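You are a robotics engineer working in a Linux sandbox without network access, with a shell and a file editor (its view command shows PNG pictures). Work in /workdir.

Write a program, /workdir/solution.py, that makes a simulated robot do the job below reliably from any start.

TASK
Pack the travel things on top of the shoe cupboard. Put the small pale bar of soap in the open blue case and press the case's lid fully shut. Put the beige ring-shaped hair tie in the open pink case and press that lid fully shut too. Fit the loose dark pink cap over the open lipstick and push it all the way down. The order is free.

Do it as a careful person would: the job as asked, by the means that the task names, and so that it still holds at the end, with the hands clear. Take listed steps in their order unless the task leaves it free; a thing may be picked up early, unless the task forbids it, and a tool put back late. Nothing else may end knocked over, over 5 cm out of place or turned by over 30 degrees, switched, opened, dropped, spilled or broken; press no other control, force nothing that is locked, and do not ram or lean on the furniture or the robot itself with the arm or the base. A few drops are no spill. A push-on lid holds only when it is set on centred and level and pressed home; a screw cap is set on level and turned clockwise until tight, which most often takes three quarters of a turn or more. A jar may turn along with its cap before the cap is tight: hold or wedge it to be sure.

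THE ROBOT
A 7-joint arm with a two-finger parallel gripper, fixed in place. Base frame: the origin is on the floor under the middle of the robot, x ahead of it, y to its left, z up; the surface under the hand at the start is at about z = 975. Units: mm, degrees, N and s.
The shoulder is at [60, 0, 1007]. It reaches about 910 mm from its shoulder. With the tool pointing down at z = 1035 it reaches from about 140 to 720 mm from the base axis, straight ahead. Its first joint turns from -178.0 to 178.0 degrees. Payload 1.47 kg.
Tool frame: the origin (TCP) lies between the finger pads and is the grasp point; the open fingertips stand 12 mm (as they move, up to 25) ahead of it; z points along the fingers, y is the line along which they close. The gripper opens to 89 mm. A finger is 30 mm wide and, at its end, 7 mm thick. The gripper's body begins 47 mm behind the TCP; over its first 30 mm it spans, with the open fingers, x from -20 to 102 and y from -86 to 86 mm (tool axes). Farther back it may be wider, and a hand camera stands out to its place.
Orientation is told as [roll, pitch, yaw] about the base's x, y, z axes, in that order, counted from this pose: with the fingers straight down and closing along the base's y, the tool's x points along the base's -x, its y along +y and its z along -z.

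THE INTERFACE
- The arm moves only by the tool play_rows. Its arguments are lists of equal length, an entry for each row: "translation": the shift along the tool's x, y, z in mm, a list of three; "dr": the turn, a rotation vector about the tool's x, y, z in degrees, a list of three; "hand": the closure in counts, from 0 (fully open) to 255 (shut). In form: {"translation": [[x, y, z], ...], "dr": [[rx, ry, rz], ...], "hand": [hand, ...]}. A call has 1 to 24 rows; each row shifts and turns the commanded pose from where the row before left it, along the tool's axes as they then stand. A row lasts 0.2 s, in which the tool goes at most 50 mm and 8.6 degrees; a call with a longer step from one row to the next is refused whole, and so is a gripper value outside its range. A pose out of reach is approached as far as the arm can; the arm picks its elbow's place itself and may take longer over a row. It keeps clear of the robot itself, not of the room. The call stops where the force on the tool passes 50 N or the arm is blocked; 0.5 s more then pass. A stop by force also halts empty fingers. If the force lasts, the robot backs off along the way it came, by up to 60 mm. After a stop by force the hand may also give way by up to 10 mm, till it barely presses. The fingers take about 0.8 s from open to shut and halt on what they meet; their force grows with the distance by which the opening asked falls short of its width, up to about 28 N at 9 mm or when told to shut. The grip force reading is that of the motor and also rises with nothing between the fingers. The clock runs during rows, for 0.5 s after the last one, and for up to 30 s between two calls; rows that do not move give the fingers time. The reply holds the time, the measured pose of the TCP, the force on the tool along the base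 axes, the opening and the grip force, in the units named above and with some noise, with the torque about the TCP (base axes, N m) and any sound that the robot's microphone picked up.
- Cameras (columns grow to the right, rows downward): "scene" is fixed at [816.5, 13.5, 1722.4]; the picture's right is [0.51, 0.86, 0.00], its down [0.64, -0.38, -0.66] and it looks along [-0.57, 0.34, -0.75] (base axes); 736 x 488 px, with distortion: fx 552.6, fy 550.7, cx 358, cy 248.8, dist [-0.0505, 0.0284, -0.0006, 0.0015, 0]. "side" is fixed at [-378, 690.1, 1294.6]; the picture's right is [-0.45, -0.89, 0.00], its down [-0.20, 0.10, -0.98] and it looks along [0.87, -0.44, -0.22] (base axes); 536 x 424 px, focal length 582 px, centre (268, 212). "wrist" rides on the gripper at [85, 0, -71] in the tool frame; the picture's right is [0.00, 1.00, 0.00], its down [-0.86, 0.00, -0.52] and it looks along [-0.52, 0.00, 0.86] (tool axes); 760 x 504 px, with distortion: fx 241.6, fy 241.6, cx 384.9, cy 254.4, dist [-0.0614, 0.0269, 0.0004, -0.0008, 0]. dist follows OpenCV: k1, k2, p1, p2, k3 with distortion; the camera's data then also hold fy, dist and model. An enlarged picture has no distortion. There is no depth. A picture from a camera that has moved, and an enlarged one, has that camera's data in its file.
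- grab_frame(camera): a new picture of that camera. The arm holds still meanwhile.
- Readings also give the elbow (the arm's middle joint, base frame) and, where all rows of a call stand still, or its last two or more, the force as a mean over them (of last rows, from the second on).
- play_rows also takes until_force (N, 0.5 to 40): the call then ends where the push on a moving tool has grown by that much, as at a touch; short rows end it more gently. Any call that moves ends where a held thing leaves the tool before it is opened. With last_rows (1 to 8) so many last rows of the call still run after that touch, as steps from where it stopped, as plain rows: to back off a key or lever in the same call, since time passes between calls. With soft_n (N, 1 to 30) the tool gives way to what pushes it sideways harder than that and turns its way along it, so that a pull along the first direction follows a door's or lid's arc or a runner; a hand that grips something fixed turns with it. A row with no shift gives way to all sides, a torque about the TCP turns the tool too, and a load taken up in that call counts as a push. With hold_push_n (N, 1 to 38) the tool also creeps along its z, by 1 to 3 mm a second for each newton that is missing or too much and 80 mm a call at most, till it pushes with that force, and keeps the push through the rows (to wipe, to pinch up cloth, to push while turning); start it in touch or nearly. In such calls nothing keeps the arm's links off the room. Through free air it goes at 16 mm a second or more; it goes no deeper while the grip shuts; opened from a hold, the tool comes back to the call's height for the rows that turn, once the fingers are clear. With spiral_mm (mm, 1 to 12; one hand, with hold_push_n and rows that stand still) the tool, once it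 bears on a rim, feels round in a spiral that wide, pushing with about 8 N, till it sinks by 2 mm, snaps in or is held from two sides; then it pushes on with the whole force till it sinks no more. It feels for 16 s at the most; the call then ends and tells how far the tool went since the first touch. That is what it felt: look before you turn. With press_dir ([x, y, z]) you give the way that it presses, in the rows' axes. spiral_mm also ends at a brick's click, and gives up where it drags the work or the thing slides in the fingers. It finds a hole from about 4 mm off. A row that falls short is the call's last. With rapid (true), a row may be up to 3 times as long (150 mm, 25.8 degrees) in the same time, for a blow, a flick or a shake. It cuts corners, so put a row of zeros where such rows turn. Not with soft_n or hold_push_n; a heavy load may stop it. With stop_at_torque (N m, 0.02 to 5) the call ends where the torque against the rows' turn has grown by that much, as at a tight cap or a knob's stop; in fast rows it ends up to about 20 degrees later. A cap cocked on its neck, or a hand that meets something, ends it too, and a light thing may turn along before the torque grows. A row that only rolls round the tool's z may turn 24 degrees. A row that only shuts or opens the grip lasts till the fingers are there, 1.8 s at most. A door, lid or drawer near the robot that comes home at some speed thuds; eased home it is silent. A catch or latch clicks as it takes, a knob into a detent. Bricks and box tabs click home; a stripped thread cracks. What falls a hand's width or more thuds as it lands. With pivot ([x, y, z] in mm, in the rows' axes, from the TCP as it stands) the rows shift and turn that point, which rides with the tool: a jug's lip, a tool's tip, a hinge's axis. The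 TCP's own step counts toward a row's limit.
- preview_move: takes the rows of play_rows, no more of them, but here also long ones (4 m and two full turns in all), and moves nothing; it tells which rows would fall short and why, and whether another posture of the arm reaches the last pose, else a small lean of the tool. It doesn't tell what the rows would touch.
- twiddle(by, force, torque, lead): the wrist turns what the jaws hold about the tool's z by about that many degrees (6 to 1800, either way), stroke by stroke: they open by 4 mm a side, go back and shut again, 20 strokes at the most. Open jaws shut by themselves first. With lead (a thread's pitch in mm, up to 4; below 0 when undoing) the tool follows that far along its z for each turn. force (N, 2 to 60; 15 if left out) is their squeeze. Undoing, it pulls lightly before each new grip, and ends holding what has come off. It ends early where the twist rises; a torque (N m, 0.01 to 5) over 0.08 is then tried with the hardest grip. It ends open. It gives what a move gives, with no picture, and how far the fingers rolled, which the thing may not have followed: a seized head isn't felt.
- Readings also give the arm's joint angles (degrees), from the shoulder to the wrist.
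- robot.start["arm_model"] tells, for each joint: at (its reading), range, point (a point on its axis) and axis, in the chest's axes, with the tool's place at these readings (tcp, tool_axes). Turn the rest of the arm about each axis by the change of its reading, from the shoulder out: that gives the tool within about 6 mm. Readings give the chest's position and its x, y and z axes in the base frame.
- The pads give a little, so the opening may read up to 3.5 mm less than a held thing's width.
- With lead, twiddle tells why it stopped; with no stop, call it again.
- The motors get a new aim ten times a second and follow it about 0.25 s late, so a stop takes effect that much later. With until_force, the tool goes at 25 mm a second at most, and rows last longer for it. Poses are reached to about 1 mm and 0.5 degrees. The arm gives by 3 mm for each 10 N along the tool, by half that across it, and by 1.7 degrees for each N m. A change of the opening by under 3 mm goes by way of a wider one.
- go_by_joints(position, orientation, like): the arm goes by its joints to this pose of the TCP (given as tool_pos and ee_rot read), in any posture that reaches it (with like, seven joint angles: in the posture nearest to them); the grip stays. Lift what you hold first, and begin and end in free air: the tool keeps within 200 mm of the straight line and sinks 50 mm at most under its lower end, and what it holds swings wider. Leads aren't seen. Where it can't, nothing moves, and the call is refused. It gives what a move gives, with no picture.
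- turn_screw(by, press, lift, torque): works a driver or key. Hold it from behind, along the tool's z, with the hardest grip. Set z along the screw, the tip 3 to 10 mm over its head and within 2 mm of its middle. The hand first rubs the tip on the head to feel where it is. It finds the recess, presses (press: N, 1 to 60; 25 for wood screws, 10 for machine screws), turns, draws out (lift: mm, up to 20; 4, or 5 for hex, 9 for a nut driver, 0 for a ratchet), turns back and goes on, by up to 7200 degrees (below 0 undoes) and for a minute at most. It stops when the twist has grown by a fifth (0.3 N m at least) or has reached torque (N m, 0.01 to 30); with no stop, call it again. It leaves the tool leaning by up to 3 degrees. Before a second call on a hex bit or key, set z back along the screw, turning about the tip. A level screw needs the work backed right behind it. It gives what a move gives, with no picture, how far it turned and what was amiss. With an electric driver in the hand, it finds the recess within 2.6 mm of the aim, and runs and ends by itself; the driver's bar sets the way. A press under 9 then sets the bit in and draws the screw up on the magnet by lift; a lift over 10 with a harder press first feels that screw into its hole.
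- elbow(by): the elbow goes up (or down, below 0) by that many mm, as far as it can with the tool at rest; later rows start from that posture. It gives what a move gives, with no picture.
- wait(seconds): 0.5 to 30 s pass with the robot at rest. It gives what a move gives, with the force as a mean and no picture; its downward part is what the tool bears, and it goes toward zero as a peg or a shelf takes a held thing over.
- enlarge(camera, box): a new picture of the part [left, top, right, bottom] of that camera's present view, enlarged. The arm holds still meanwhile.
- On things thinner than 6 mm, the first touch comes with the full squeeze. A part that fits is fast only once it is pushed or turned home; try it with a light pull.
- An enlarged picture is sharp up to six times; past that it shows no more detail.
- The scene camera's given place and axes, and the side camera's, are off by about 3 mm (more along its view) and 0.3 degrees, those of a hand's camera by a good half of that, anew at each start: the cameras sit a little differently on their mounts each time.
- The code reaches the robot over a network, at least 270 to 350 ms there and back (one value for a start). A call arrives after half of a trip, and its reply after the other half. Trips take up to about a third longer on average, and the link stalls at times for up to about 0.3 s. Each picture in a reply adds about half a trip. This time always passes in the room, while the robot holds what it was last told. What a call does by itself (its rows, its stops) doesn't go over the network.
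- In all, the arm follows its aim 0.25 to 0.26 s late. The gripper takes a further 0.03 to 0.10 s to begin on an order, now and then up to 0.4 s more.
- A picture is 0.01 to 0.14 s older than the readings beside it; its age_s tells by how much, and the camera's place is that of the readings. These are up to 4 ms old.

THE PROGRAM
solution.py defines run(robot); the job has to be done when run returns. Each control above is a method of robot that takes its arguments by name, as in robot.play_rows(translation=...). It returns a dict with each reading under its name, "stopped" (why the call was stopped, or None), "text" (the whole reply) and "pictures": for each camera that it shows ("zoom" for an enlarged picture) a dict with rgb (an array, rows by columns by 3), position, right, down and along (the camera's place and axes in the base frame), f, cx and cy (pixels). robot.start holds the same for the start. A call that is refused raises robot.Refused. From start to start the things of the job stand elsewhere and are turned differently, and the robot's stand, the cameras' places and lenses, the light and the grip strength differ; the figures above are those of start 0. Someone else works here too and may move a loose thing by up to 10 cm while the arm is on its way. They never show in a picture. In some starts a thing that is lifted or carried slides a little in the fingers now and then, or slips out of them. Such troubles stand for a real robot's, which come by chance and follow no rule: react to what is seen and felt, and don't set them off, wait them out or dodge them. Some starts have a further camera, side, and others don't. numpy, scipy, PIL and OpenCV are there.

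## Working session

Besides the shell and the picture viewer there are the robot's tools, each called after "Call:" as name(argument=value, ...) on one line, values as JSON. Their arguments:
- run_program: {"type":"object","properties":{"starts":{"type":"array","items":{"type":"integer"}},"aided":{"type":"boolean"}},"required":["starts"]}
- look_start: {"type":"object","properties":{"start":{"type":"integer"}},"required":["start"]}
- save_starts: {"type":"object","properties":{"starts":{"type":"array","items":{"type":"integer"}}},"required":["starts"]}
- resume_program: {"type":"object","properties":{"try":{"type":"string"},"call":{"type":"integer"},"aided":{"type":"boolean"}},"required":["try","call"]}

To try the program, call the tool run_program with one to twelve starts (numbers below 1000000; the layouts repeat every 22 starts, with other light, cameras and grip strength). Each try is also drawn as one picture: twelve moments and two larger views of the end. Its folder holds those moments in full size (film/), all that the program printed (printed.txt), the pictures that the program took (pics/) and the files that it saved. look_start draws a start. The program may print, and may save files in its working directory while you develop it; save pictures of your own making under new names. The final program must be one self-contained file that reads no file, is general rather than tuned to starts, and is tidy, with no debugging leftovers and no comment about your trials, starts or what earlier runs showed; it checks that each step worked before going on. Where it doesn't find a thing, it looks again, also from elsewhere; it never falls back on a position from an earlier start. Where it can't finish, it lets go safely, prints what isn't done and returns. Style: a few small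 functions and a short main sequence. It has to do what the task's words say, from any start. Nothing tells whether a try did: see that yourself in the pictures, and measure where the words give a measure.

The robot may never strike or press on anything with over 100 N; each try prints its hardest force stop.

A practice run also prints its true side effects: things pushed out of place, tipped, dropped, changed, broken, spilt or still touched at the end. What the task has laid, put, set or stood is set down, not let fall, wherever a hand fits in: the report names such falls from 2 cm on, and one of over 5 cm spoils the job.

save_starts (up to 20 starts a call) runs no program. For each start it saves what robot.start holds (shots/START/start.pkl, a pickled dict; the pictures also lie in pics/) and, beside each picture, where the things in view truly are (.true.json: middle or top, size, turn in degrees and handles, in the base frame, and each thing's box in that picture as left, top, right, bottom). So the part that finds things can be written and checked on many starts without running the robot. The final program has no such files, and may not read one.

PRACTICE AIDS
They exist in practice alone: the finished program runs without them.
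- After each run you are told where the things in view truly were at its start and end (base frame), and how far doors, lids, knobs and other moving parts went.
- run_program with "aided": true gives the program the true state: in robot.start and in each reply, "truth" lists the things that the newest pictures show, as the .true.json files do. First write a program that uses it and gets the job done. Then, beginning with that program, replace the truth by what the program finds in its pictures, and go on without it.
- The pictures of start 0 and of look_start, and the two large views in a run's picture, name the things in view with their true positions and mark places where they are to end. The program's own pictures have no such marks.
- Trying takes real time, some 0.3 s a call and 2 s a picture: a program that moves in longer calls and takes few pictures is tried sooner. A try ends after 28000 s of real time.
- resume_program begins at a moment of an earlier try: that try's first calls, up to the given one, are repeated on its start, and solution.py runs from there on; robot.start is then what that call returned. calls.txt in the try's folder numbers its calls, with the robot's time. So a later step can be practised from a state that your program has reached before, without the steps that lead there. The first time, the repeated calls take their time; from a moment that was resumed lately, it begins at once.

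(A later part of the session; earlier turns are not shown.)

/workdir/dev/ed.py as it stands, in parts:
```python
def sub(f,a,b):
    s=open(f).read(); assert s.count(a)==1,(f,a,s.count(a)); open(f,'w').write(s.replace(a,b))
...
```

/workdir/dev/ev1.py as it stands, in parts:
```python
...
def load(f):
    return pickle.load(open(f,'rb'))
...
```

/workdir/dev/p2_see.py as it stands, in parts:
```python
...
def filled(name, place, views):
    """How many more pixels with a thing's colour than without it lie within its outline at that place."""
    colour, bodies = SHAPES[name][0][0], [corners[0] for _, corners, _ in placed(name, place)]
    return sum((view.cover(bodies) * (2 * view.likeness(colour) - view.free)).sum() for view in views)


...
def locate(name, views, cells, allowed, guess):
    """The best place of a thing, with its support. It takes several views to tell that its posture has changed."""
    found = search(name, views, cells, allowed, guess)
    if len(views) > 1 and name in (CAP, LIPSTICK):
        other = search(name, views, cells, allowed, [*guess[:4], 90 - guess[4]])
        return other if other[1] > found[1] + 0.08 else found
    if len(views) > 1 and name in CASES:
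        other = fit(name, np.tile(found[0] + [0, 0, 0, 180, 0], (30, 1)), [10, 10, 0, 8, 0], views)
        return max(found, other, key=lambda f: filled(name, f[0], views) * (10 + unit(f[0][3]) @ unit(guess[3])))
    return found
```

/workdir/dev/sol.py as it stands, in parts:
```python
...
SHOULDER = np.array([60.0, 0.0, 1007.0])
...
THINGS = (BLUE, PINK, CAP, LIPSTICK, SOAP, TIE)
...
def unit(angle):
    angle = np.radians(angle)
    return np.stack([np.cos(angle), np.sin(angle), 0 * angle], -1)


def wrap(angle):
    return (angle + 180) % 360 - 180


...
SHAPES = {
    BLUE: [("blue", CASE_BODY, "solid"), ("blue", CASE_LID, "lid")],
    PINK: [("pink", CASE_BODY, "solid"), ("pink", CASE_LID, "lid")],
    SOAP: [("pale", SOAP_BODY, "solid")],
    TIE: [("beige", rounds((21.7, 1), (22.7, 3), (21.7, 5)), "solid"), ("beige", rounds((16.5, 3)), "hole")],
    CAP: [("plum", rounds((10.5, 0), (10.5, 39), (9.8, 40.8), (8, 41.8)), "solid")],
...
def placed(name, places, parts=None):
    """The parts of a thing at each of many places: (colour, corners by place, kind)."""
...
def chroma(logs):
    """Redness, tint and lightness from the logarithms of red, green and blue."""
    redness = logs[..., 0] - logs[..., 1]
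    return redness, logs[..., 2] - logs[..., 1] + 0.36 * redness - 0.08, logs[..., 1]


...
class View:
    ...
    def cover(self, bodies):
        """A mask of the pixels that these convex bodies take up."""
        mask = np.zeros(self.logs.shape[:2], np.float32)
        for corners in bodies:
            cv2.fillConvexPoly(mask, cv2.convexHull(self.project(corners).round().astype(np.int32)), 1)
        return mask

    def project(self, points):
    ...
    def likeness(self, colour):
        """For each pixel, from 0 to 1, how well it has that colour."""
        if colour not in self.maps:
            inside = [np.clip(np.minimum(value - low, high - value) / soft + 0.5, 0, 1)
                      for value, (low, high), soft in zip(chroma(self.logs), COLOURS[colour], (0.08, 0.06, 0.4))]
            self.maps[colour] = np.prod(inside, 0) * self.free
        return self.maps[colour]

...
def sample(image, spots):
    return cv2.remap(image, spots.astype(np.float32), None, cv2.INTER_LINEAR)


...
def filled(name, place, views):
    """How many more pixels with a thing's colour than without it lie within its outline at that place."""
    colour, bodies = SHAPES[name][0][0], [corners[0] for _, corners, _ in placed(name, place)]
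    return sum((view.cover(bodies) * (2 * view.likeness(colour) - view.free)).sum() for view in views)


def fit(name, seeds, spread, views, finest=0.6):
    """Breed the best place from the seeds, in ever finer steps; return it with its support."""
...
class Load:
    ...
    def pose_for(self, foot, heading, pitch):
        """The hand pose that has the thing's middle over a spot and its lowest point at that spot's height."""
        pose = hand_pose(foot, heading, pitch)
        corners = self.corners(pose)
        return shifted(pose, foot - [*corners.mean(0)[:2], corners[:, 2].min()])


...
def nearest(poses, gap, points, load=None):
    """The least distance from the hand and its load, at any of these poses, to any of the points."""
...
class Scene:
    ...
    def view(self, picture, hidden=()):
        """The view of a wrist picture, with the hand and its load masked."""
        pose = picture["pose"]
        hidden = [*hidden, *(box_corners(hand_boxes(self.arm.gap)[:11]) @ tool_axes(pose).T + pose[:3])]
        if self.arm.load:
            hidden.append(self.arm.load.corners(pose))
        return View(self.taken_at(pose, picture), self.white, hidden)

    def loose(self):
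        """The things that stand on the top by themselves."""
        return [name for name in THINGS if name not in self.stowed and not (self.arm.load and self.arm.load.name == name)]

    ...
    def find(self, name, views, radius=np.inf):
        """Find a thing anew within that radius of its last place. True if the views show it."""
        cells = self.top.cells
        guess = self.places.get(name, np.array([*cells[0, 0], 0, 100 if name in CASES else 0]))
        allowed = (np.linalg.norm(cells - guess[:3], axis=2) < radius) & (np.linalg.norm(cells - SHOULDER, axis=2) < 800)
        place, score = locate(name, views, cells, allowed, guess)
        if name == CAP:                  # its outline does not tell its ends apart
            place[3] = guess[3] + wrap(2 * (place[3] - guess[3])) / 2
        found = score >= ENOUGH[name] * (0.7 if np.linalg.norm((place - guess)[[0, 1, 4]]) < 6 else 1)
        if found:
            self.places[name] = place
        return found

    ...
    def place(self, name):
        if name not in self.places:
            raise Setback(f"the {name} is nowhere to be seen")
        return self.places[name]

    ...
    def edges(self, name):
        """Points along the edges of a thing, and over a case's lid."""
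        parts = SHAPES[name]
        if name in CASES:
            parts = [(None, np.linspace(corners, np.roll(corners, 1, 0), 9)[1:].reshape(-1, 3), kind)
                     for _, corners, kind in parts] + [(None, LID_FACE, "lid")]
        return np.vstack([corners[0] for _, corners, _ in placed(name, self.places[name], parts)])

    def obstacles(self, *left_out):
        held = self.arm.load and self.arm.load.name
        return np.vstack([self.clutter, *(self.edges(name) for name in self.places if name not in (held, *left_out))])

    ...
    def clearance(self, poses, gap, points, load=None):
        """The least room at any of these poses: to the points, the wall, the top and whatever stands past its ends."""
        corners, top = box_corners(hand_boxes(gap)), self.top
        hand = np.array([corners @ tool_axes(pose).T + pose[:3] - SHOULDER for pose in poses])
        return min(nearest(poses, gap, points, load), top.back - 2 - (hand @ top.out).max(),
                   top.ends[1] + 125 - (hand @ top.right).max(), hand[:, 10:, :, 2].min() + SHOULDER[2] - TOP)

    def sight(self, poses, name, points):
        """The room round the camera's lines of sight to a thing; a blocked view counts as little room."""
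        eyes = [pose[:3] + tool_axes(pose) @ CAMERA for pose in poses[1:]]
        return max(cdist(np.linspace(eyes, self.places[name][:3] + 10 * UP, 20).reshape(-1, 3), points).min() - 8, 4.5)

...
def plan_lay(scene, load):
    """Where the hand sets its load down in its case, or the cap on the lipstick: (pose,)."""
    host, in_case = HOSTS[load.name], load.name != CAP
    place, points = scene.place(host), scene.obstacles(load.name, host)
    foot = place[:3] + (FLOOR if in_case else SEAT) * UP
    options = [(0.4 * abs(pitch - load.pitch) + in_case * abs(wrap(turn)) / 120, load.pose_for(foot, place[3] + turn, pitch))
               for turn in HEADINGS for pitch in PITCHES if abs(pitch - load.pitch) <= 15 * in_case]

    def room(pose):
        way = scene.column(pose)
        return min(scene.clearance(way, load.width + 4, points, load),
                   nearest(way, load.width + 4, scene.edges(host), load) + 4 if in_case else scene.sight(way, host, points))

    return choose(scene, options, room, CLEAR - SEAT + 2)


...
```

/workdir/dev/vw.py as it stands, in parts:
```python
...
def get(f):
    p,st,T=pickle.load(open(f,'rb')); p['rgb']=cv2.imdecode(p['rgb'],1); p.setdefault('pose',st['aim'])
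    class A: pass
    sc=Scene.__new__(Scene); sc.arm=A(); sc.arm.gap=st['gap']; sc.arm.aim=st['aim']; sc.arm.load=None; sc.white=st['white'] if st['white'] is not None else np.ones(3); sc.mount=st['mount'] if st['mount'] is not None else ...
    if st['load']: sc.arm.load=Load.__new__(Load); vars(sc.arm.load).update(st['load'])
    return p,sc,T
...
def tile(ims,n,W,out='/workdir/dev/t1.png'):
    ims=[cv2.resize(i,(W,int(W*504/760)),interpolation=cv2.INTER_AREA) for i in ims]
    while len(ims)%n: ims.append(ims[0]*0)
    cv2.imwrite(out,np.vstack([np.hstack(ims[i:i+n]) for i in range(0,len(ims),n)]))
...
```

```bash
cd /workdir; cat dev/dbg.py; cat dev/vw.py; sed -n 40,62p runs/019_start108/calls.txt | cut -c1-400
```

```text
# ======== practice harness
import pickle, time, traceback
_LOG = []; _S = {'T': {}, 'n': 0, 't': 0.0, 'pic': 0}
_NM = {'guest soap': SOAP, 'hair tie': TIE, 'lipstick cap': CAP, 'lipstick': LIPSTICK}
def _log(*a): _LOG.append('%3d %6.1f ' % (_S['n'], _S['t']) + ' '.join(str(np.round(x, 1).tolist()) if isinstance(x, np.ndarray) else '%.2f' % x if isinstance(x, float) else str(x) for x in a))
def _truth(r):
    _S['fresh'] = set()
    for t in r.get('truth') or []:
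        if 'top' in t: continue
        n = _NM.get(t['name'])
        if t['name'] == 'travel soap case':
            sc = _S.get('scene'); P = sc.places if sc else {}
            n = min(CASES, key=lambda c: np.hypot(*(P[c][:2] - t['centre'][:2]))) if all(c in P for c in CASES) else None
        if n:
            new = np.array([*t['centre'], t['yaw'] - 90 * (n in CASES), t['tilt']], float); old = _S['T'].get(n)
            sc = _S.get('scene'); held = sc and sc.arm.load and sc.arm.load.name == n
            if old is not None and not held and (np.linalg.norm((new - old)[:3]) > 2.5 or abs(new[4] - old[4]) > 3): _log('  TRUTH', n, old, '->', new)
            _S['T'][n] = new; _S['fresh'].add(n)
_STD = ('time','tool_pos','ee_rot','ft_force','wrist_torque','finger_gap','finger_force','joint angles','elbow','chest position','chest axes',"joints allow a turn about the tool's z of",'mean force')
class _Proxy:
    def __init__(s, robot): s.r = robot; s.start = robot.start; s.Refused = robot.Refused; _truth(robot.start)
    def resumed(s):
        if 'scene' not in (s.start.get('pictures') or {}):
            s.start = {**s.r.wait(seconds=0.5), 'pictures': {c: s.r.grab_frame(camera=c)['pictures'][c] for c in ('wrist', 'scene')}}
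        return s
    def __getattr__(s, name):
        def call(**kw):
            r = getattr(s.r, name)(**kw); _S['n'] += 1; _S['t'] = r.get('time', _S['t'])
            if r.get('pictures'):
                _truth(r); p = dict(list(r['pictures'].values())[0]); p['rgb'] = cv2.imencode('.png', p['rgb'])[1]; sc = _S.get('scene'); p['pose'] = sc and sc.arm.aim
                st = sc and dict(places={k: v.copy() for k, v in sc.places.items()}, white=getattr(sc, 'white', None), mount=getattr(sc, 'mount', None), gap=sc.arm.gap, aim=sc.arm.aim, load=sc.arm.load and dict(vars(sc.arm.load)))
                pickle.dump((p, st, dict(_S['T'])), open('v%03d.pk' % _S['n'], 'wb'))
            elif name != 'preview_move':
                ex = [l[:260] for l in r['text'].split('\n') if l.split(':')[0] not in _STD and not l.startswith('mean')]
                _log('    .', len(kw.get('hand', [])), {k: v for k, v in kw.items() if k not in ('translation', 'dr', 'hand')} or '', r.get('tool_pos'), 'F', r.get('ft_force'), 'g', r.get('finger_gap'), r.get('finger_force'), 'j', *[round(r['joint angles'][i]) for i in (0,1,2,3,6)], name if name != 'play_rows' else '', *(['!!'] + ex if ex else []))
            return r
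        return call
def _wrap(owner, name, after=None, before=None):
    g = globals(); f = g[name] if owner is None else getattr(owner, name)
    def w(*a, **k):
        if before: before(*a, **k)
        try: r = f(*a, **k)
        except Setback as e:
            if not getattr(e, 'seen', 0) and name not in ('plan_lay',): e.seen = 1; _log('SETBACK', name, e)
            raise
        if after: after(r, *a, **k)
        return r
    g.__setitem__(name, w) if owner is None else setattr(owner, name, w)
def _err(n, p):
    if n not in _S['T']: return ''
    t = _S['T'][n]; a = wrap(p[3] - t[3]) if n in CASES else wrap(2 * (p[3] - t[3])) / 2 if n == SOAP else 0
    return 'err %.1f %.0f%s' % (np.hypot(*(p - t)[:2]), a, '' if n in _S['fresh'] else ' (old)')
def _fitlog(r, name, seeds, spread, views, *a):
    sc = _S.get('scene'); ld = sc and sc.arm.load
    if ld and ld.name == name:
        t = _S['T'].get(name); ex = ''
        if name in _S['fresh']: ex = ('true centre', (t[:3] - sc.arm.aim[:3]) @ tool_axes(sc.arm.aim), 'est', (ld.corners(ld.pose).mean(0) + (r[0] - ld.place)[:3] - ld.pose[:3]) @ tool_axes(ld.pose), 'tilt', t[4])
        _log('  inhand', name, r[1].item(), 'shift', (r[0] - ld.place)[:3] @ tool_axes(ld.pose), *ex)
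    else: _log('  fit', name, len(views), r[1].item(), r[0], _err(LIPSTICK if name == 'sleeve' else name, r[0]))
_wrap(None, 'fit', _fitlog)
_wrap(Scene, '__init__', lambda r, s, arm: (_log('top', s.top.facing, s.top.front, s.top.ends, 'mount', s.mount - CAMERA, 'white', s.white * 10, 'clutter', len(s.clutter)), pickle.dump((s.places, s.clutter, {k: v for k, v in vars(s.top).items()}), open('scene.pk', 'wb'))), lambda s, arm: _S.__setitem__('scene', s))
_wrap(Scene, 'still_there', lambda r, *a: r or _log('NOT THERE'))
_wrap(Scene, 'survey', before=lambda s: _log('SURVEY'))
_wrap(None, 'approach', lambda r, scene, name, plan, *a: _log('plan', name, r[0], 'rel', float(r[0][3] - azimuth(r[0])), *[x for x in r[1:] if not isinstance(x, list)]))
_wrap(None, 'lower', lambda r, *a: _log('  lowered', float(r)))
for _n in [n for n in ('pick', 'put_in', 'check_inside', 'shut_lid', 'cap_lipstick', 'press_cap', 'find_mouth', 'set_down', 'put_cap_on') if n in globals()]:
    _wrap(None, _n, before=lambda scene, *a, _n=_n: _log('==', _n, *a))
def _sl(r, s, pic):
    ld = s.arm.load; t = _S['T'].get(CAP); ex = ()
    if CAP in _S['fresh']: ex = ('err', (ld.place[:3] + 21 * UP - ld.pose[:3]) @ tool_axes(ld.pose) + r - (t[:3] - s.arm.aim[:3]) @ tool_axes(s.arm.aim), 'tilt', t[4])
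    _log('  slide', r, *ex)
_wrap(Scene, 'cap_slide', _sl)
_wrap(Scene, 'look')
_wrap(Arm, 'go')
_wrap(None, 'cap_offset', lambda r, scene: _log('  offset', r @ tool_axes(scene.arm.aim)))
_wrap(None, 'press', lambda r, *a: _log('  pressed to', float(r)))
_run = run
def run(robot):
    t0 = time.time()
    try: _run(_Proxy(robot).resumed())
    except Exception: _log('CRASH', traceback.format_exc()); print(traceback.format_exc()[-600:])
    _log('END real %.0f' % (time.time() - t0)); open('log.txt', 'w').write('\n'.join(_LOG) + '\n')
import sys,pickle; sys.path.insert(0,'/workdir/dev')
from sol import *
def get(f):
    p,st,T=pickle.load(open(f,'rb')); p['rgb']=cv2.imdecode(p['rgb'],1); p.setdefault('pose',st['aim'])
    class A: pass
    sc=Scene.__new__(Scene); sc.arm=A(); sc.arm.gap=st['gap']; sc.arm.aim=st['aim']; sc.arm.load=None; sc.white=st['white'] if st['white'] is not None else np.ones(3); sc.mount=st['mount'] if st['mount'] is not None else CAMERA; sc.places=st['places']; sc.stowed=set()
    if st['load']: sc.arm.load=Load.__new__(Load); vars(sc.arm.load).update(st['load'])
    return p,sc,T
def outline(im,v,c,col=(0,255,0)): cv2.polylines(im,[(cv2.convexHull(v.project(c).astype(np.float32))*16).astype(np.int32)],True,col,1,cv2.LINE_AA,4)
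def tile(ims,n,W,out='/workdir/dev/t1.png'):
    ims=[cv2.resize(i,(W,int(W*504/760)),interpolation=cv2.INTER_AREA) for i in ims]
    while len(ims)%n: ims.append(ims[0]*0)
    cv2.imwrite(out,np.vstack([np.hstack(ims[i:i+n]) for i in range(0,len(ims),n)]))
if __name__=='__main__':
    ims=[]
    for f in sys.argv[3:]:
        p,sc,T=get(f); im=p['rgb'][:,:,::-1].copy(); v=sc.view(p); ld=sc.arm.load
        for n,pl in sc.places.items():
            if ld and ld.name==n: outline(im,v,ld.corners(p['pose']),(255,255,0))
            elif np.linalg.norm(pl[:2]-v.eye[:2])<300:
                for _,c,_ in placed(n,pl): outline(im,v,c[0])
        cv2.putText(im,f[-16:-3],(4,24),0,0.8,(0,255,255),2); ims.append(im)
    tile(ims,int(sys.argv[1]),int(sys.argv[2]))
40 81.2 s play_rows
41 86.9 s play_rows
42 90.5 s play_rows
43 91.5 s play_rows
44 93.5 s play_rows
45 97.4 s play_rows
46 98.7 s play_rows
47 99.1 s grab_frame
48 101.7 s play_rows
49 106.5 s play_rows
50 107.8 s play_rows
51 108.2 s grab_frame
52 110.1 s play_rows
53 112.4 s play_rows
54 115.9 s play_rows
55 117.1 s elbow
56 118.4 s play_rows
57 118.8 s grab_frame
58 120.9 s play_rows
59 122.2 s play_rows
60 122.6 s grab_frame
61 124.6 s play_rows
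62 126.0 s play_rows
```

```bash
cd /workdir; awk '$1>=44 && $1<=68' runs/019_start108/log.txt | cut -c1-260; python dev/vw.py 2 760 runs/019_start108/v047.pk runs/019_start108/v051.pk
```

```text
 44   93.5     . 5  [343.3, 262.6, 1139.6] F [0.7, 0.3, 0.5] g 0.30 22.90 j 22 -17 17 105 82 
 44   93.5 == pick hair tie
 45   97.4     . 10  [382.5, 544.3, 1138.7] F [-1.2, 0.1, 0.2] g 61.50 0.20 j 44 33 29 49 106 
 46   98.7     . 2  [383.0, 544.3, 1138.8] F [0.0, -0.1, 0.4] g 61.50 0.10 j 44 32 29 50 106 
 47   98.7   fit hair tie 1 0.82 [381.6, 543.5, 975.0, -131.5, 0.0] err 0.7 0
 48  101.7     . 1  [381.4, 543.4, 1139.7] F [-0.5, -0.2, -0.4] g 61.50 0.10 j 43 31 30 52 106 
 49  106.5     . 5 {'until_force': 4} [380.5, 543.1, 1041.6] F [-0.4, 0.7, 0.5] g 61.50 0.00 j 44 37 28 56 107 
 50  107.8     . 2  [380.3, 543.2, 1041.1] F [0.3, -0.1, -0.4] g 61.50 0.00 j 44 37 28 56 107 
 51  107.8   fit hair tie 1 0.86 [381.8, 543.6, 975.0, -135.9, 0.0] err 0.7 0
 51  107.8 plan hair tie [381.6, 543.5, 999.2, -40.0, 0.0, -0.0] rel -99.39 0 45
 52  110.1     . 1 {'until_force': 3} [381.3, 543.5, 1033.8] F [0.4, -0.8, -0.9] g 61.50 0.10 j 44 37 28 58 107  !! stopped in row 1: the force on the tool changed by as much as was asked; the commanded pose now lies on the row's line, as far along as the tool
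 52  110.1   lowered 34.63
 52  110.1 SETBACK pick the fingers met something above the hair tie
 53  112.4     . 7  [341.1, 502.0, 1140.5] F [-1.2, -1.1, 0.0] g 61.50 0.00 j 45 28 28 53 107 
 53  112.4 SURVEY
 54  115.9     . 13  [263.3, 469.4, 1225.9] F [0.5, -0.4, -0.8] g 61.50 0.10 j 33 0 36 79 24 
 55  117.1     . 0 {'by': 300} [263.0, 469.6, 1226.1] F [0.3, 0.1, -0.4] g 61.50 0.10 j 34 0 36 79 24 elbow !! out of reach, approached as far as the arm can: row 1
 56  118.4     . 2  [263.0, 469.6, 1226.1] F [-1.0, -0.6, -0.2] g 61.50 0.10 j 34 0 36 79 24 
 58  120.9     . 5  [396.6, 335.4, 1223.8] F [-0.7, -0.2, 0.4] g 61.50 0.00 j 22 -10 19 90 -3 
 59  122.2     . 2  [396.9, 335.4, 1223.3] F [-0.6, -0.3, 0.1] g 61.50 0.00 j 22 -10 19 90 -3 
 61  124.6     . 5  [531.0, 203.6, 1225.9] F [-0.8, 0.2, 0.8] g 61.50 0.00 j 14 0 7 78 -25 
 62  126.0     . 2  [530.8, 203.7, 1225.5] F [0.5, 0.5, -0.6] g 61.50 0.10 j 14 0 7 79 -25 
 63  126.0   fit pink case 3 0.35 [287.0, 468.0, 975.0, 193.8, 100.0] err 1.5 1
 63  126.0   fit pink case 3 0.30 [285.6, 467.9, 975.0, 373.9, 100.0] err 1.0 -179
 63  126.0   fit cap 3 0.57 [430.5, 446.0, 975.0, -161.3, 0.0] err 0.5 0
 63  126.0   fit cap 3 0.30 [426.7, 451.4, 975.0, -232.9, 90.0] err 6.9 0
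 63  126.0   fit lipstick 3 0.20 [406.9, 214.1, 975.0, -150.3, 0.0] err 2.3 0
 63  126.0   fit lipstick 3 0.19 [416.0, 191.1, 975.0, -250.1, 90.0] err 24.9 0
 63  126.0   fit hair tie 3 0.68 [382.3, 543.0, 975.0, 66.9, 0.0] err 0.3 0
 63  126.0 == pick hair tie
 63  126.0 SETBACK approach there is no room for the hand at the hair tie
 63  126.0 == cap_lipstick
 63  126.0 == pick cap
 64  136.4     . 11  [428.5, 446.4, 1141.4] F [0.6, 0.0, 0.8] g 36.40 0.00 j 40 28 18 51 4 
 65  137.8     . 2  [429.2, 446.4, 1139.9] F [-0.1, -0.2, -0.3] g 36.40 0.00 j 40 28 18 51 4 
 66  137.8   fit cap 1 0.59 [429.8, 445.2, 975.0, -115.0, 0.0] err 1.4 0
 67  139.9     . 1  [430.2, 445.2, 1141.6] F [0.5, 1.1, 0.8] g 36.40 0.00 j 40 29 18 49 4 
 68  144.0     . 5 {'until_force': 4} [429.8, 444.1, 1059.3] F [-0.3, 0.2, 0.1] g 36.40 0.20 j 37 22 18 74 4 
```

View /workdir/dev/t1.png

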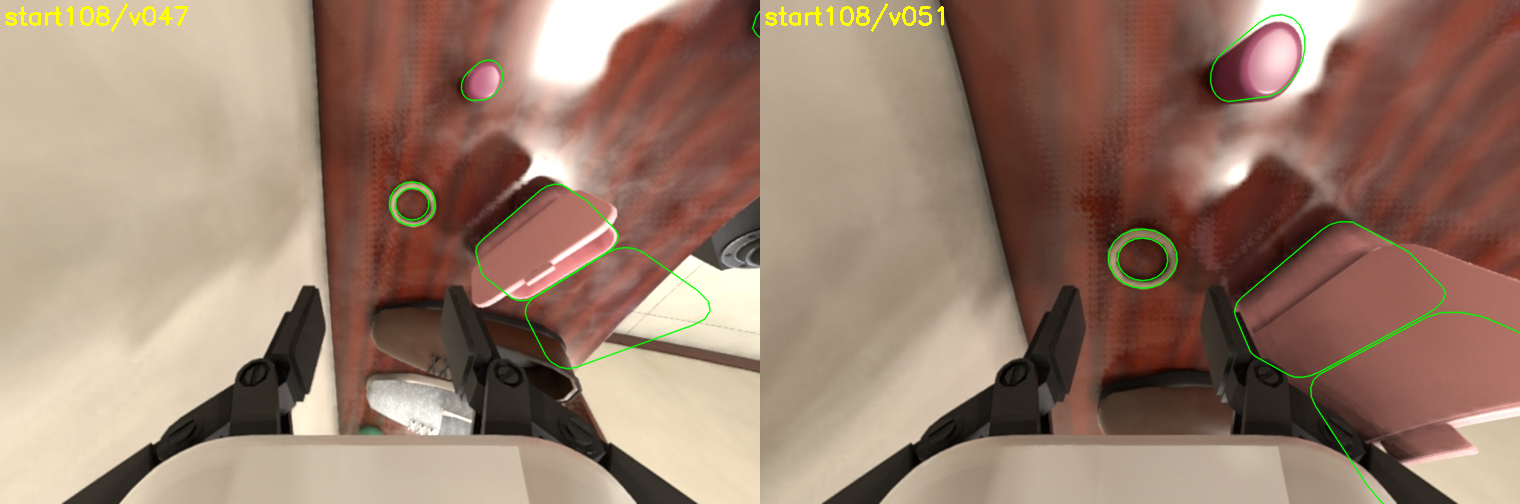

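```bash
cd /workdir; grep -n "pink" runs/019_start108/log.txt | cut -c1-200 | head; python dev/vw.py 2 760 runs/019_start108/v004.pk runs/019_start108/v007.pk runs/019_start108/v011.pk runs/019_start108/v014.pk; ls dev/*.py | tr '\n' ' '; cat dev/ev10.py; cat dev/ev9.py
```

```text
12: 11   17.6   fit pink case 3 0.33 [285.2, 467.9, 975.0, -166.0, 100.0] 
13: 11   17.6   fit pink case 3 0.30 [284.9, 468.0, 975.0, 14.0, 100.0] 
86: 63  126.0   fit pink case 3 0.35 [287.0, 468.0, 975.0, 193.8, 100.0] err 1.5 1
87: 63  126.0   fit pink case 3 0.30 [285.6, 467.9, 975.0, 373.9, 100.0] err 1.0 -179
149:103  218.2 == put_in pink case
152:106  223.2   fit pink case 1 0.43 [286.2, 466.4, 975.0, 193.4, 100.0] err 0.6 0
156:110  231.8   fit pink case 1 0.56 [287.4, 467.2, 975.0, 192.6, 100.0] err 1.4 -0
157:110  231.8 plan pink case [285.2, 466.3, 1003.4, 183.4, 5.0, 0.3] rel 119.16
163:114  241.9 == check_inside hair tie pink case
168:117  244.7 == shut_lid pink case
dev/base.py dev/base2.py dev/col.py dev/dbg.py dev/e1.py dev/ed.py dev/ev1.py dev/ev10.py dev/ev2.py dev/ev3.py dev/ev4.py dev/ev5.py dev/ev6.py dev/ev7.py dev/ev8.py dev/ev9.py dev/good_018.py dev/lab.py dev/lay.py dev/mini.py dev/mont.py dev/ortho.py dev/p1_geom.py dev/p2_see.py dev/p3_top.py dev/p4_arm.py dev/p5_scene.py dev/p6_job.py dev/pk.py dev/plan1.py dev/sol.py dev/st.py dev/t.py dev/t_cap.py dev/t_look.py dev/t_unw.py dev/tile.py dev/top1.py dev/vw.py dev/z1.py dev/z2.py dev/z3.py dev/z4.py dev/z5.py import sys,glob,re; sys.path.insert(0,'/workdir/dev')
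from vw import *
ims=[]
for d,n,name in (('014_start2',31,BLUE),('015_start17',9,BLUE),('014_start2',53,PINK),('015_start4',68,PINK),('018_start18',11,PINK)):
    d='/workdir/runs/'+d
    fs=[f for f in sorted(glob.glob(d+'/v*.pk')) if int(f[-6:-3])<=n][-3:]
    got=[get(f) for f in fs]; p,sc,T=got[-1]
    if n<15: _,sc,T=get(sorted(glob.glob(d+'/v*.pk'))[3]); sc.arm.gap=89
    views=[sc.view(g[0]) for g in got]
    t=np.array([*T[name][:2],TOP,T[name][3],100.])
    pa,a=fit(name,np.tile(t,(10,1)),[3,3,0,3,0],views); t[3]+=180
    pb,b=fit(name,np.tile(t,(30,1)),[10,10,0,8,0],views)
    row=[]
    for v in views:
        c=v.project(pa[:3]+45*UP); M=np.float32([[2.4,0,130-2.4*c[0]],[0,2.4,130-2.4*c[1]]])
        im=cv2.warpAffine(v.cam['rgb'][:,:,::-1].copy(),M,(260,260)); lk=cv2.cvtColor(cv2.warpAffine((v.likeness(SHAPES[name][0][0])*255).astype(np.uint8),M,(260,260)),cv2.COLOR_GRAY2BGR)
        for pl,col in (pa,(0,255,0)),(pb,(0,0,255)):
            for _,cs,_ in placed(name,pl):
                cv2.polylines(lk,[cv2.convexHull((v.project(cs[0])@M[:,:2].T+M[:,2]).astype(np.float32)).astype(np.int32)],True,col,1)
        row+=[im,lk]
    ims.append(np.hstack(row))
cv2.imwrite('/workdir/dev/t1.png',np.vstack(ims))
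import sys,glob,re; sys.path.insert(0,'/workdir/dev')
from vw import *
rows=[]
for d in sorted(glob.glob('/workdir/runs/01[458]_start*')):
    for l in open(d+'/log.txt'):
        m=re.match(r' *(\d+) .* fit (blue case|pink case) (\d) [\d.]+ (\[.*\]) err',l)
        if not m: continue
        n=int(m[1]); name=m[2]; k=int(m[3]); est=np.array(eval(m[4]))
        if n>140: continue
        fs=[f for f in sorted(glob.glob(d+'/v*.pk')) if int(f[-6:-3])<=n][-k:]
        got=[get(f) for f in fs]; p,sc,T=got[-1]
        if n<15 and k==3: _,sc,T=get(sorted(glob.glob(d+'/v*.pk'))[3]); sc.arm.gap=89
        if name not in T: continue
        views=[sc.view(g[0]) for g in got]
        t=np.array([*est[:3],T[name][3],100.])
        a=filled(name,t,views); t[3]+=180; b=filled(name,t,views)
        rows.append((b/a,d[-10:],n,name,k,int(a),int(b)))
rows.sort(reverse=True)
for k in 3,1:
    for r in [r for r in rows if r[4]==k][:8]: print('%.2f'%r[0],*r[1:])
print(len(rows), min(r[5] for r in rows))
```

View /workdir/dev/t1.png

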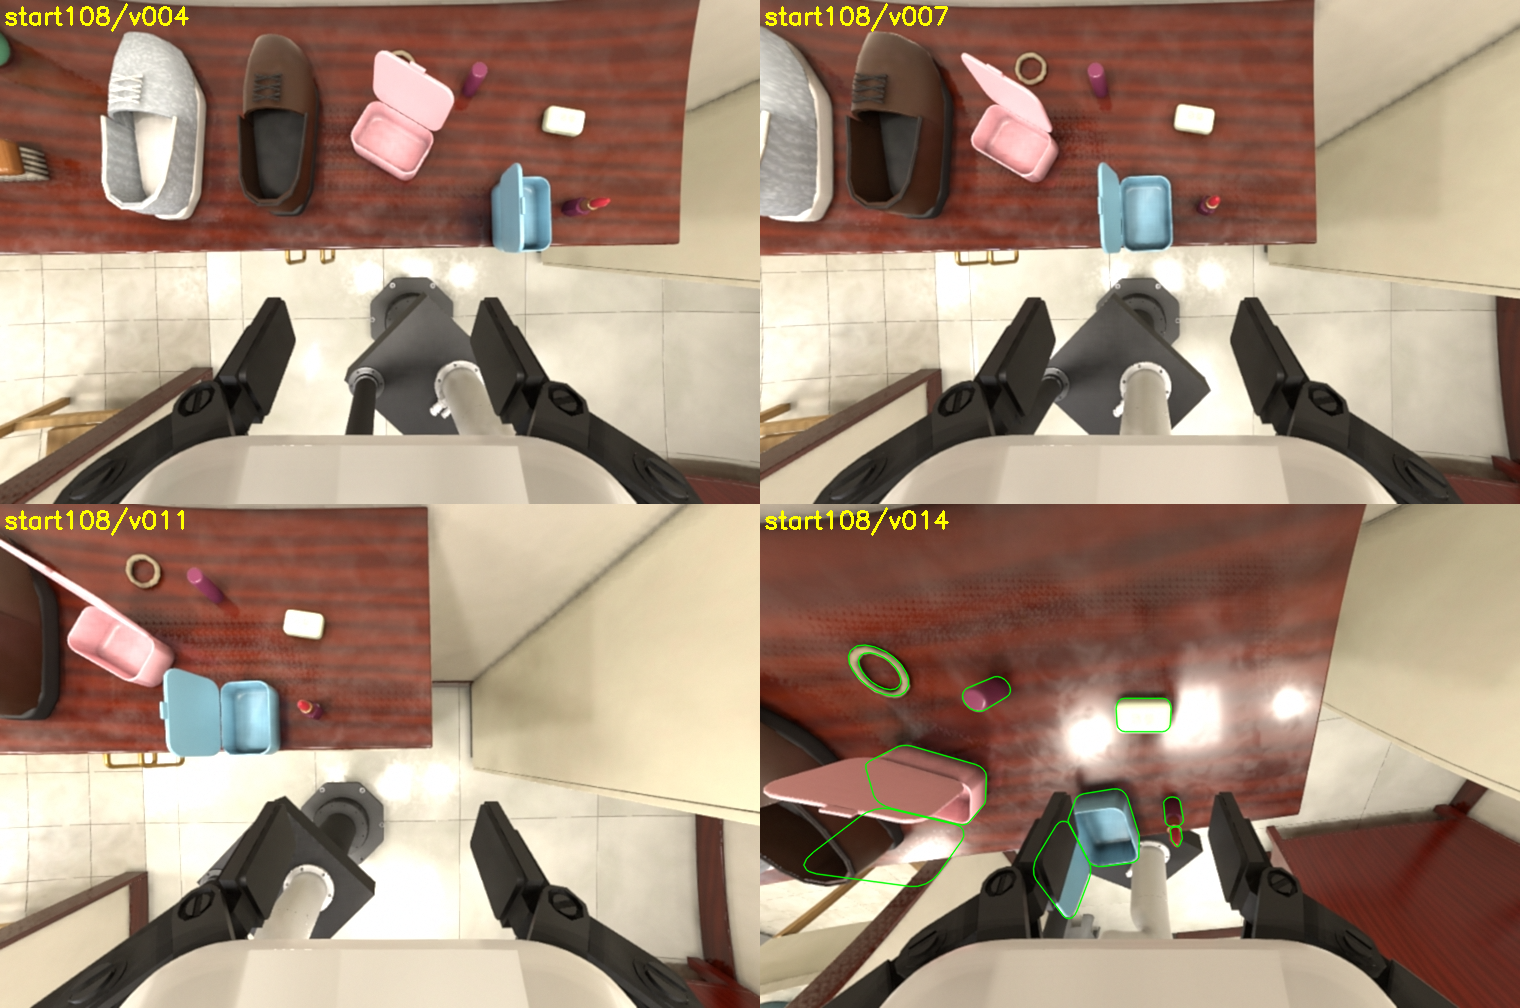

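```bash
cd /workdir; cat > dev/ev11.py <<'E'
import sys,glob,re; sys.path.insert(0,'/workdir/dev')
from vw import *
rows=[]
for d in sorted(glob.glob('/workdir/runs/01[4589]_start*')+glob.glob('/workdir/runs/02*_start*')):
    fs=sorted(glob.glob(d+'/v*.pk'))
    if len(fs)<6: continue
    got=[get(f) for f in fs[:3]]; _,sc,_=get(fs[3]); sc.arm.gap=89
    views=[sc.view(g[0]) for g in got]
    for name in CASES:
        for f in fs[3:]:
            T=pickle.load(open(f,'rb'))[2]
            if name in T: break
        else: continue
        if name not in sc.places: continue
        est=sc.places[name]
        t=np.array([*est[:3],T[name][3],100.])
        pa,sa=fit(name,np.tile(t,(10,1)),[3,3,0,3,0],views); t[3]+=180
        pb,sb=fit(name,np.tile(t,(30,1)),[10,10,0,8,0],views)
        a=filled(name,pa,views); b=filled(name,pb,views)
        area=sum((v.cover([c[0] for _,c,_ in placed(name,pa)])*v.free).sum() for v in views)
        rows.append((d.split('/')[-1],name,round(float(sa),2),round(float(sb),2),int(a),int(b),int(area),round(float(wrap(est[3]-T[name][3])))))
pickle.dump(rows,open('/workdir/dev/ev11.pk','wb'))
print(len(rows))
print('worst fill'); 
for r in sorted(rows,key=lambda r:(r[4]-r[5])/r[6])[:10]: print(r, round((r[4]-r[5])/r[6],2))
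print('worst edge')
for r in sorted(rows,key=lambda r:(r[2]-r[3]))[:10]: print(r)
print('wrong',[r for r in rows if abs(r[-1])>30])
E
python dev/ev11.py
python - <<'E'
import sys; sys.path.insert(0,'/workdir/dev')
from vw import *
d='/workdir/runs/019_start108/'
_,sc,_=get(d+'v014.pk'); sc.arm.gap=89; ims=[]
for n in (4,7,11):
    p,_,_=get(d+'v%03d.pk'%n); v=sc.view(p)
    ims.append(cv2.cvtColor((v.likeness('pink')*255).astype(np.uint8),cv2.COLOR_GRAY2BGR))
    c=v.project(np.array([[[286,468,1000.],[325,478,1045.]]])); print([np.round(x,2) for x in chroma(sample(v.logs,c))], sc.white)
tile(ims,3,500)
E
```

```text
84
worst fill
('019_start108', 'pink case', 0.33, 0.3, 6930, 5967, 21793, -179) 0.04
('015_start11', 'pink case', 0.37, 0.33, 13366, 8202, 19882, 1) 0.26
('015_start14', 'pink case', 0.31, 0.25, 19891, 11935, 21842, 2) 0.36
('018_start18', 'pink case', 0.3, 0.29, 8774, 3084, 14490, 0) 0.39
('019_start105', 'blue case', 0.42, 0.36, 27645, 15438, 31031, 0) 0.39
('015_start12', 'pink case', 0.37, 0.32, 15460, 7192, 20814, -1) 0.4
('019_start107', 'pink case', 0.36, 0.31, 11027, 4793, 15665, -4) 0.4
('018_start21', 'blue case', 0.43, 0.36, 18330, 9787, 21140, 0) 0.4
('015_start17', 'blue case', 0.46, 0.39, 26406, 14154, 29820, 0) 0.41
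('019_start109', 'blue case', 0.37, 0.29, 17937, 9187, 20440, -1) 0.43
worst edge
('018_start18', 'pink case', 0.3, 0.29, 8774, 3084, 14490, 0)
('019_start108', 'pink case', 0.33, 0.3, 6930, 5967, 21793, -179)
('015_start11', 'pink case', 0.37, 0.33, 13366, 8202, 19882, 1)
('018_start1', 'pink case', 0.44, 0.4, 19286, 7423, 22527, 0)
('018_start19', 'pink case', 0.33, 0.29, 12023, 5140, 15713, 0)
('015_start12', 'pink case', 0.37, 0.32, 15460, 7192, 20814, -1)
('015_start15', 'pink case', 0.39, 0.34, 15639, 4556, 16897, 0)
('018_start18', 'blue case', 0.39, 0.34, 17801, 6317, 21134, -1)
('018_start21', 'pink case', 0.43, 0.38, 15927, 5793, 17971, 0)
('018_start5', 'pink case', 0.36, 0.31, 22337, 8745, 23242, 1)
wrong [('019_start108', 'pink case', 0.33, 0.3, 6930, 5967, 21793, -179)]
[array([[0.11, 0.08]], dtype=float32), array([[0.08, 0.08]], dtype=float32), array([[5.37, 5.39]], dtype=float32)] [1.09230769 1.02051282 0.89519266]
[array([[0.16, 0.06]], dtype=float32), array([[0.1 , 0.07]], dtype=float32), array([[5.31, 5.42]], dtype=float32)] [1.09230769 1.02051282 0.89519266]
[array([[ 0.13, -0.04]], dtype=float32), array([[0.09, 0.03]], dtype=float32), array([[5.35, 5.52]], dtype=float32)] [1.09230769 1.02051282 0.89519266]
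```

View /workdir/dev/t1.png

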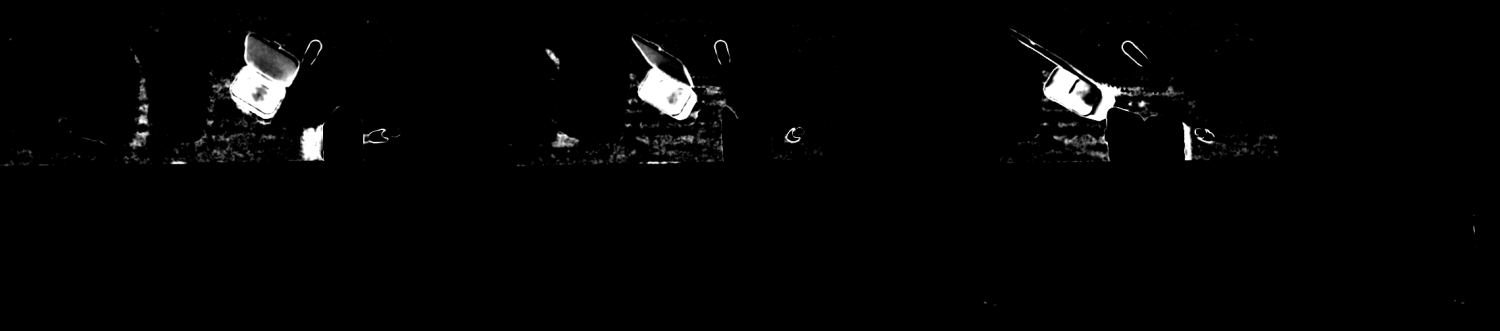

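```bash
cd /workdir; cat > dev/ev12.py <<'E'
import sys,glob,re; sys.path.insert(0,'/workdir/dev')
from vw import *
from multiprocessing import Pool
def votes(name,pl,views):
    colour=SHAPES[name][0][0]; m=[v.cover([c[0] for _,c,_ in placed(name,pl)]) for v in views]
    return np.array([sum((k*x(v)).sum() for k,v in zip(m,views)) for x in (lambda v:v.likeness(colour),lambda v:v.likeness('wood'),lambda v:v.free)])
def one(d):
    rows=[]; fs=sorted(glob.glob(d+'/v*.pk'))
    if len(fs)<6: return rows
    ns=sorted({int(m[1]) for l in open(d+'/log.txt') for m in [re.match(r' *(\d+) .* fit (blue case|pink case) 3 ',l)] if m})
    for n in ns:
        names={m[2] for l in open(d+'/log.txt') for m in [re.match(r' *(\d+) .* fit (blue case|pink case) 3 ',l)] if m and int(m[1])==n}
        f3=[f for f in fs if int(f[-6:-3])<=n][-3:]; later=[f for f in fs if int(f[-6:-3])>n]
        if not later: continue
        got=[get(f) for f in f3]; _,sc,_=get(later[0]); sc.arm.gap=got[-1][1].arm.gap; sc.arm.load=None
        views=[sc.view(g[0]) for g in got]
        for name in names:
            for f in [f3[-1]]+later:
                T=pickle.load(open(f,'rb'))[2]
                if name in T: break
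            else: continue
            if name not in sc.places: continue
            t=np.array([*sc.places[name][:3],T[name][3],100.])
            pa,sa=fit(name,np.tile(t,(10,1)),[3,3,0,3,0],views); t[3]+=180
            pb,sb=fit(name,np.tile(t,(30,1)),[10,10,0,8,0],views)
            rows.append((d.split('/')[-1],n,name,float(sa),float(sb),votes(name,pa,views),votes(name,pb,views)))
    return rows
if __name__=='__main__':
    rows=sum(Pool(4).map(one,sorted(glob.glob('/workdir/runs/01[4589]_start*')+glob.glob('/workdir/runs/02*_start*'))),[])
    print(len(rows))
    for nm,f in dict(old=lambda s,v:2*v[0]-v[2],cw=lambda s,v:v[0]-v[1],cw2=lambda s,v:v[0]-2*v[1],cws=lambda s,v:s*(v[0]-v[1]),mix=lambda s,v:s*(v[0]-v[1])/v[2],edge=lambda s,v:s).items():
        r=sorted(((f(x[4],x[6])/f(x[3],x[5]),x[0],x[1],x[2]) for x in rows),reverse=True)
        print(nm,[('%.2f'%a,*b) for a,*b in r[:4]], 'min true', min(f(x[3],x[5]) for x in rows))
E
nproc; python dev/ev12.py
```

```text
2
108
old [('0.86', '019_start108', 11, 'pink case'), ('0.61', '015_start11', 9, 'pink case'), ('0.60', '015_start14', 9, 'pink case'), ('0.60', '014_start2', 31, 'pink case')] min true 6943.668
cw [('0.80', '019_start107', 12, 'pink case'), ('0.75', '018_start19', 13, 'pink case'), ('0.74', '014_start8', 31, 'blue case'), ('0.67', '019_start106', 10, 'pink case')] min true 7870.8765
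cw2 [('0.63', '014_start2', 31, 'blue case'), ('0.61', '014_start2', 53, 'blue case'), ('0.59', '014_start9', 214, 'pink case'), ('0.59', '014_start2', 53, 'pink case')] min true 2944.8271
cws [('0.70', '019_start107', 12, 'pink case'), ('0.66', '018_start19', 13, 'pink case'), ('0.60', '014_start8', 31, 'blue case'), ('0.59', '019_start106', 10, 'pink case')] min true 2772.6995
mix [('0.86', '015_start4', 68, 'pink case'), ('0.79', '014_start2', 109, 'pink case'), ('0.79', '014_start2', 53, 'pink case'), ('0.78', '014_start2', 31, 'pink case')] min true 0.15260606
edge [('0.96', '015_start4', 68, 'pink case'), ('0.95', '018_start18', 11, 'pink case'), ('0.91', '018_start1', 11, 'pink case'), ('0.91', '014_start2', 109, 'pink case')] min true 0.3003305494785309
```

```bash
cd /workdir; sed -i 's/    print(len(rows))/    print(len(rows)); pickle.dump(rows,open("\/workdir\/dev\/ev12.pk","wb"))/' dev/ev12.py; python dev/ev12.py >/dev/null; python - <<'E'
import pickle,numpy as np
rows=pickle.load(open('/workdir/dev/ev12.pk','rb'))
for a,b in ((0,2),(0,3),(.25,1),(.25,2),(.33,1),(.5,1),(.5,.5),(.33,1.5)):
  for p in (0,1):
    f=lambda s,v:s**p*(v[0]-a*(v[2]-v[0])-b*v[1])
    r=sorted(((f(x[4],x[6])/f(x[3],x[5]),x[0],x[1],x[2]) for x in rows),reverse=True)
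    print(a,b,p,[('%.2f'%a,b[0][4:]) for a,*b in r[:3]], 'min true frac %.2f'%min(f(1,x[5])/x[5][2] for x in rows), 'min gap %.2f'%min((f(1,x[5])-f(1,x[6]))/x[5][2] for x in rows))
E
```

```text
0 2 0 [('0.63', 'start2'), ('0.61', 'start2'), ('0.59', 'start9')] min true frac 0.16 min gap 0.26
0 2 1 [('0.54', 'start2'), ('0.53', 'start2'), ('0.52', 'start2')] min true frac 0.16 min gap 0.26
0 3 0 [('7.58', 'start108'), ('0.61', 'start2'), ('0.59', 'start9')] min true frac -0.11 min gap 0.24
0 3 1 [('6.46', 'start108'), ('0.52', 'start2'), ('0.49', 'start2')] min true frac -0.11 min gap 0.24
0.25 1 0 [('0.63', 'start2'), ('0.62', 'start2'), ('0.62', 'start107')] min true frac 0.36 min gap 0.22
0.25 1 1 [('0.55', 'start2'), ('0.55', 'start2'), ('0.55', 'start2')] min true frac 0.36 min gap 0.22
0.25 2 0 [('0.61', 'start2'), ('0.59', 'start2'), ('0.58', 'start9')] min true frac 0.09 min gap 0.26
0.25 2 1 [('0.52', 'start2'), ('0.51', 'start4'), ('0.50', 'start2')] min true frac 0.09 min gap 0.26
0.33 1 0 [('0.63', 'start2'), ('0.61', 'start2'), ('0.61', 'start2')] min true frac 0.34 min gap 0.21
0.33 1 1 [('0.55', 'start2'), ('0.54', 'start4'), ('0.54', 'start2')] min true frac 0.34 min gap 0.21
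0.5 1 0 [('0.61', 'start2'), ('0.60', 'start2'), ('0.59', 'start2')] min true frac 0.29 min gap 0.20
0.5 1 1 [('0.54', 'start4'), ('0.53', 'start2'), ('0.53', 'start2')] min true frac 0.29 min gap 0.20
0.5 0.5 0 [('0.70', 'start108'), ('0.63', 'start107'), ('0.62', 'start2')] min true frac 0.42 min gap 0.14
0.5 0.5 1 [('0.63', 'start108'), ('0.55', 'start2'), ('0.55', 'start2')] min true frac 0.42 min gap 0.14
0.33 1.5 0 [('0.62', 'start2'), ('0.60', 'start2'), ('0.58', 'start2')] min true frac 0.20 min gap 0.27
0.33 1.5 1 [('0.53', 'start4'), ('0.52', 'start2'), ('0.52', 'start2')] min true frac 0.20 min gap 0.27
```

```bash
cd /workdir; cat dev/ed.py; cd dev; python - <<'E'
from ed import *
sub('p2_see.py','''    """How many more pixels with a thing's colour than without it lie within its outline at that place."""''','''    """A vote of the pixels within a thing's outline at that place: for it if of its colour, most against it if wood."""''')
sub('p2_see.py','(2 * view.likeness(colour) - view.free)).sum() for view in views)','(4 * view.likeness(colour) - 3 * view.likeness("wood") - view.free)).sum()\n               for view in views)')
sub('p2_see.py','key=lambda f: filled(name, f[0], views) * (10 + unit(f[0][3]) @ unit(guess[3])))','key=lambda side: filled(name, side[0], views) * side[1])')
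E
tail -c 300 p2_see.py | cat -A | tail -4; head -c 100 p3_top.py | cat -A; awk 'length>120{print FILENAME": "FNR": "length}' p[1-6]*.py
```

```text
def sub(f,a,b):
    s=open(f).read(); assert s.count(a)==1,(f,a,s.count(a)); open(f,'w').write(s.replace(a,b))
def between(f,a,b,new):
    s=open(f).read(); i=s.index(a); j=s.index(b,i) if b else len(s); open(f,'w').write(s[:i]+new+s[j:])
    if len(views) > 1 and name in CASES:$
        other = fit(name, np.tile(found[0] + [0, 0, 0, 180, 0], (30, 1)), [10, 10, 0, 8, 0], views)$
        return max(found, other, key=lambda side: filled(name, side[0], views) * side[1])$
    return found$
$
def grid(along, first, second, step):$
    """Cells on the plane of the top, over two ranges from thp5_scene.py: 75: 122
p5_scene.py: 85: 121
p6_job.py: 57: 125
p6_job.py: 63: 124
```

```bash
cd /workdir/dev; python - <<'E'
from ed import *
s=open('p2_see.py').read().rstrip('\n')+'\n\n\n'; open('p2_see.py','w').write(s)
sub('p5_scene.py','''        return [name for name in THINGS if name not in self.stowed and not (self.arm.load and self.arm.load.name == name)]''','''        held = self.arm.load and self.arm.load.name
        return [name for name in THINGS if name not in self.stowed and name != held]''')
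sub('p5_scene.py','''        allowed = (np.linalg.norm(cells - guess[:3], axis=2) < radius) & (np.linalg.norm(cells - SHOULDER, axis=2) < 800)
''','''        near = np.linalg.norm(cells - guess[:3], axis=2) < radius
        allowed = near & (np.linalg.norm(cells - SHOULDER, axis=2) < 800)
''')
sub('p6_job.py','''    options = [(0.4 * abs(pitch - load.pitch) + in_case * abs(wrap(turn)) / 120, load.pose_for(foot, place[3] + turn, pitch))
''','''    options = [(0.4 * abs(pitch - load.pitch) + in_case * abs(wrap(turn)) / 120,
                load.pose_for(foot, place[3] + turn, pitch))
''')
sub('p6_job.py','''        return min(scene.clearance(way, load.width + 4, points, load),
                   nearest(way, load.width + 4, scene.edges(host), load) + 4 if in_case else scene.sight(way, host, points))
''','''        gap = load.width + 4
        at_host = nearest(way, gap, scene.edges(host), load) + 4 if in_case else scene.sight(way, host, points)
        return min(scene.clearance(way, gap, points, load), at_host)
''')
E
cd ..; sh dev/mk.sh; awk 'length>120{print FILENAME": "FNR": "length}' dev/sol.py; python -m pyflakes dev/sol.py 2>&1 | head; python -m pycodestyle --max-line-length=120 dev/sol.py 2>&1 | head; cat dev/sum.sh
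```

```text
1024 dev/sol.py
python3.13: No module named pyflakes
python3.13: No module named pycodestyle
#!/bin/sh
for d in "$@"; do echo "## $d: $(grep -E 'END' $d/log.txt)"; grep -E 'SETBACK|SURVEY|NOT THERE|CRASH|out of reach|thud|find_mouth|press_cap|set_down|Error' $d/log.txt | cut -c1-170 | head -${N:-14}; done
```

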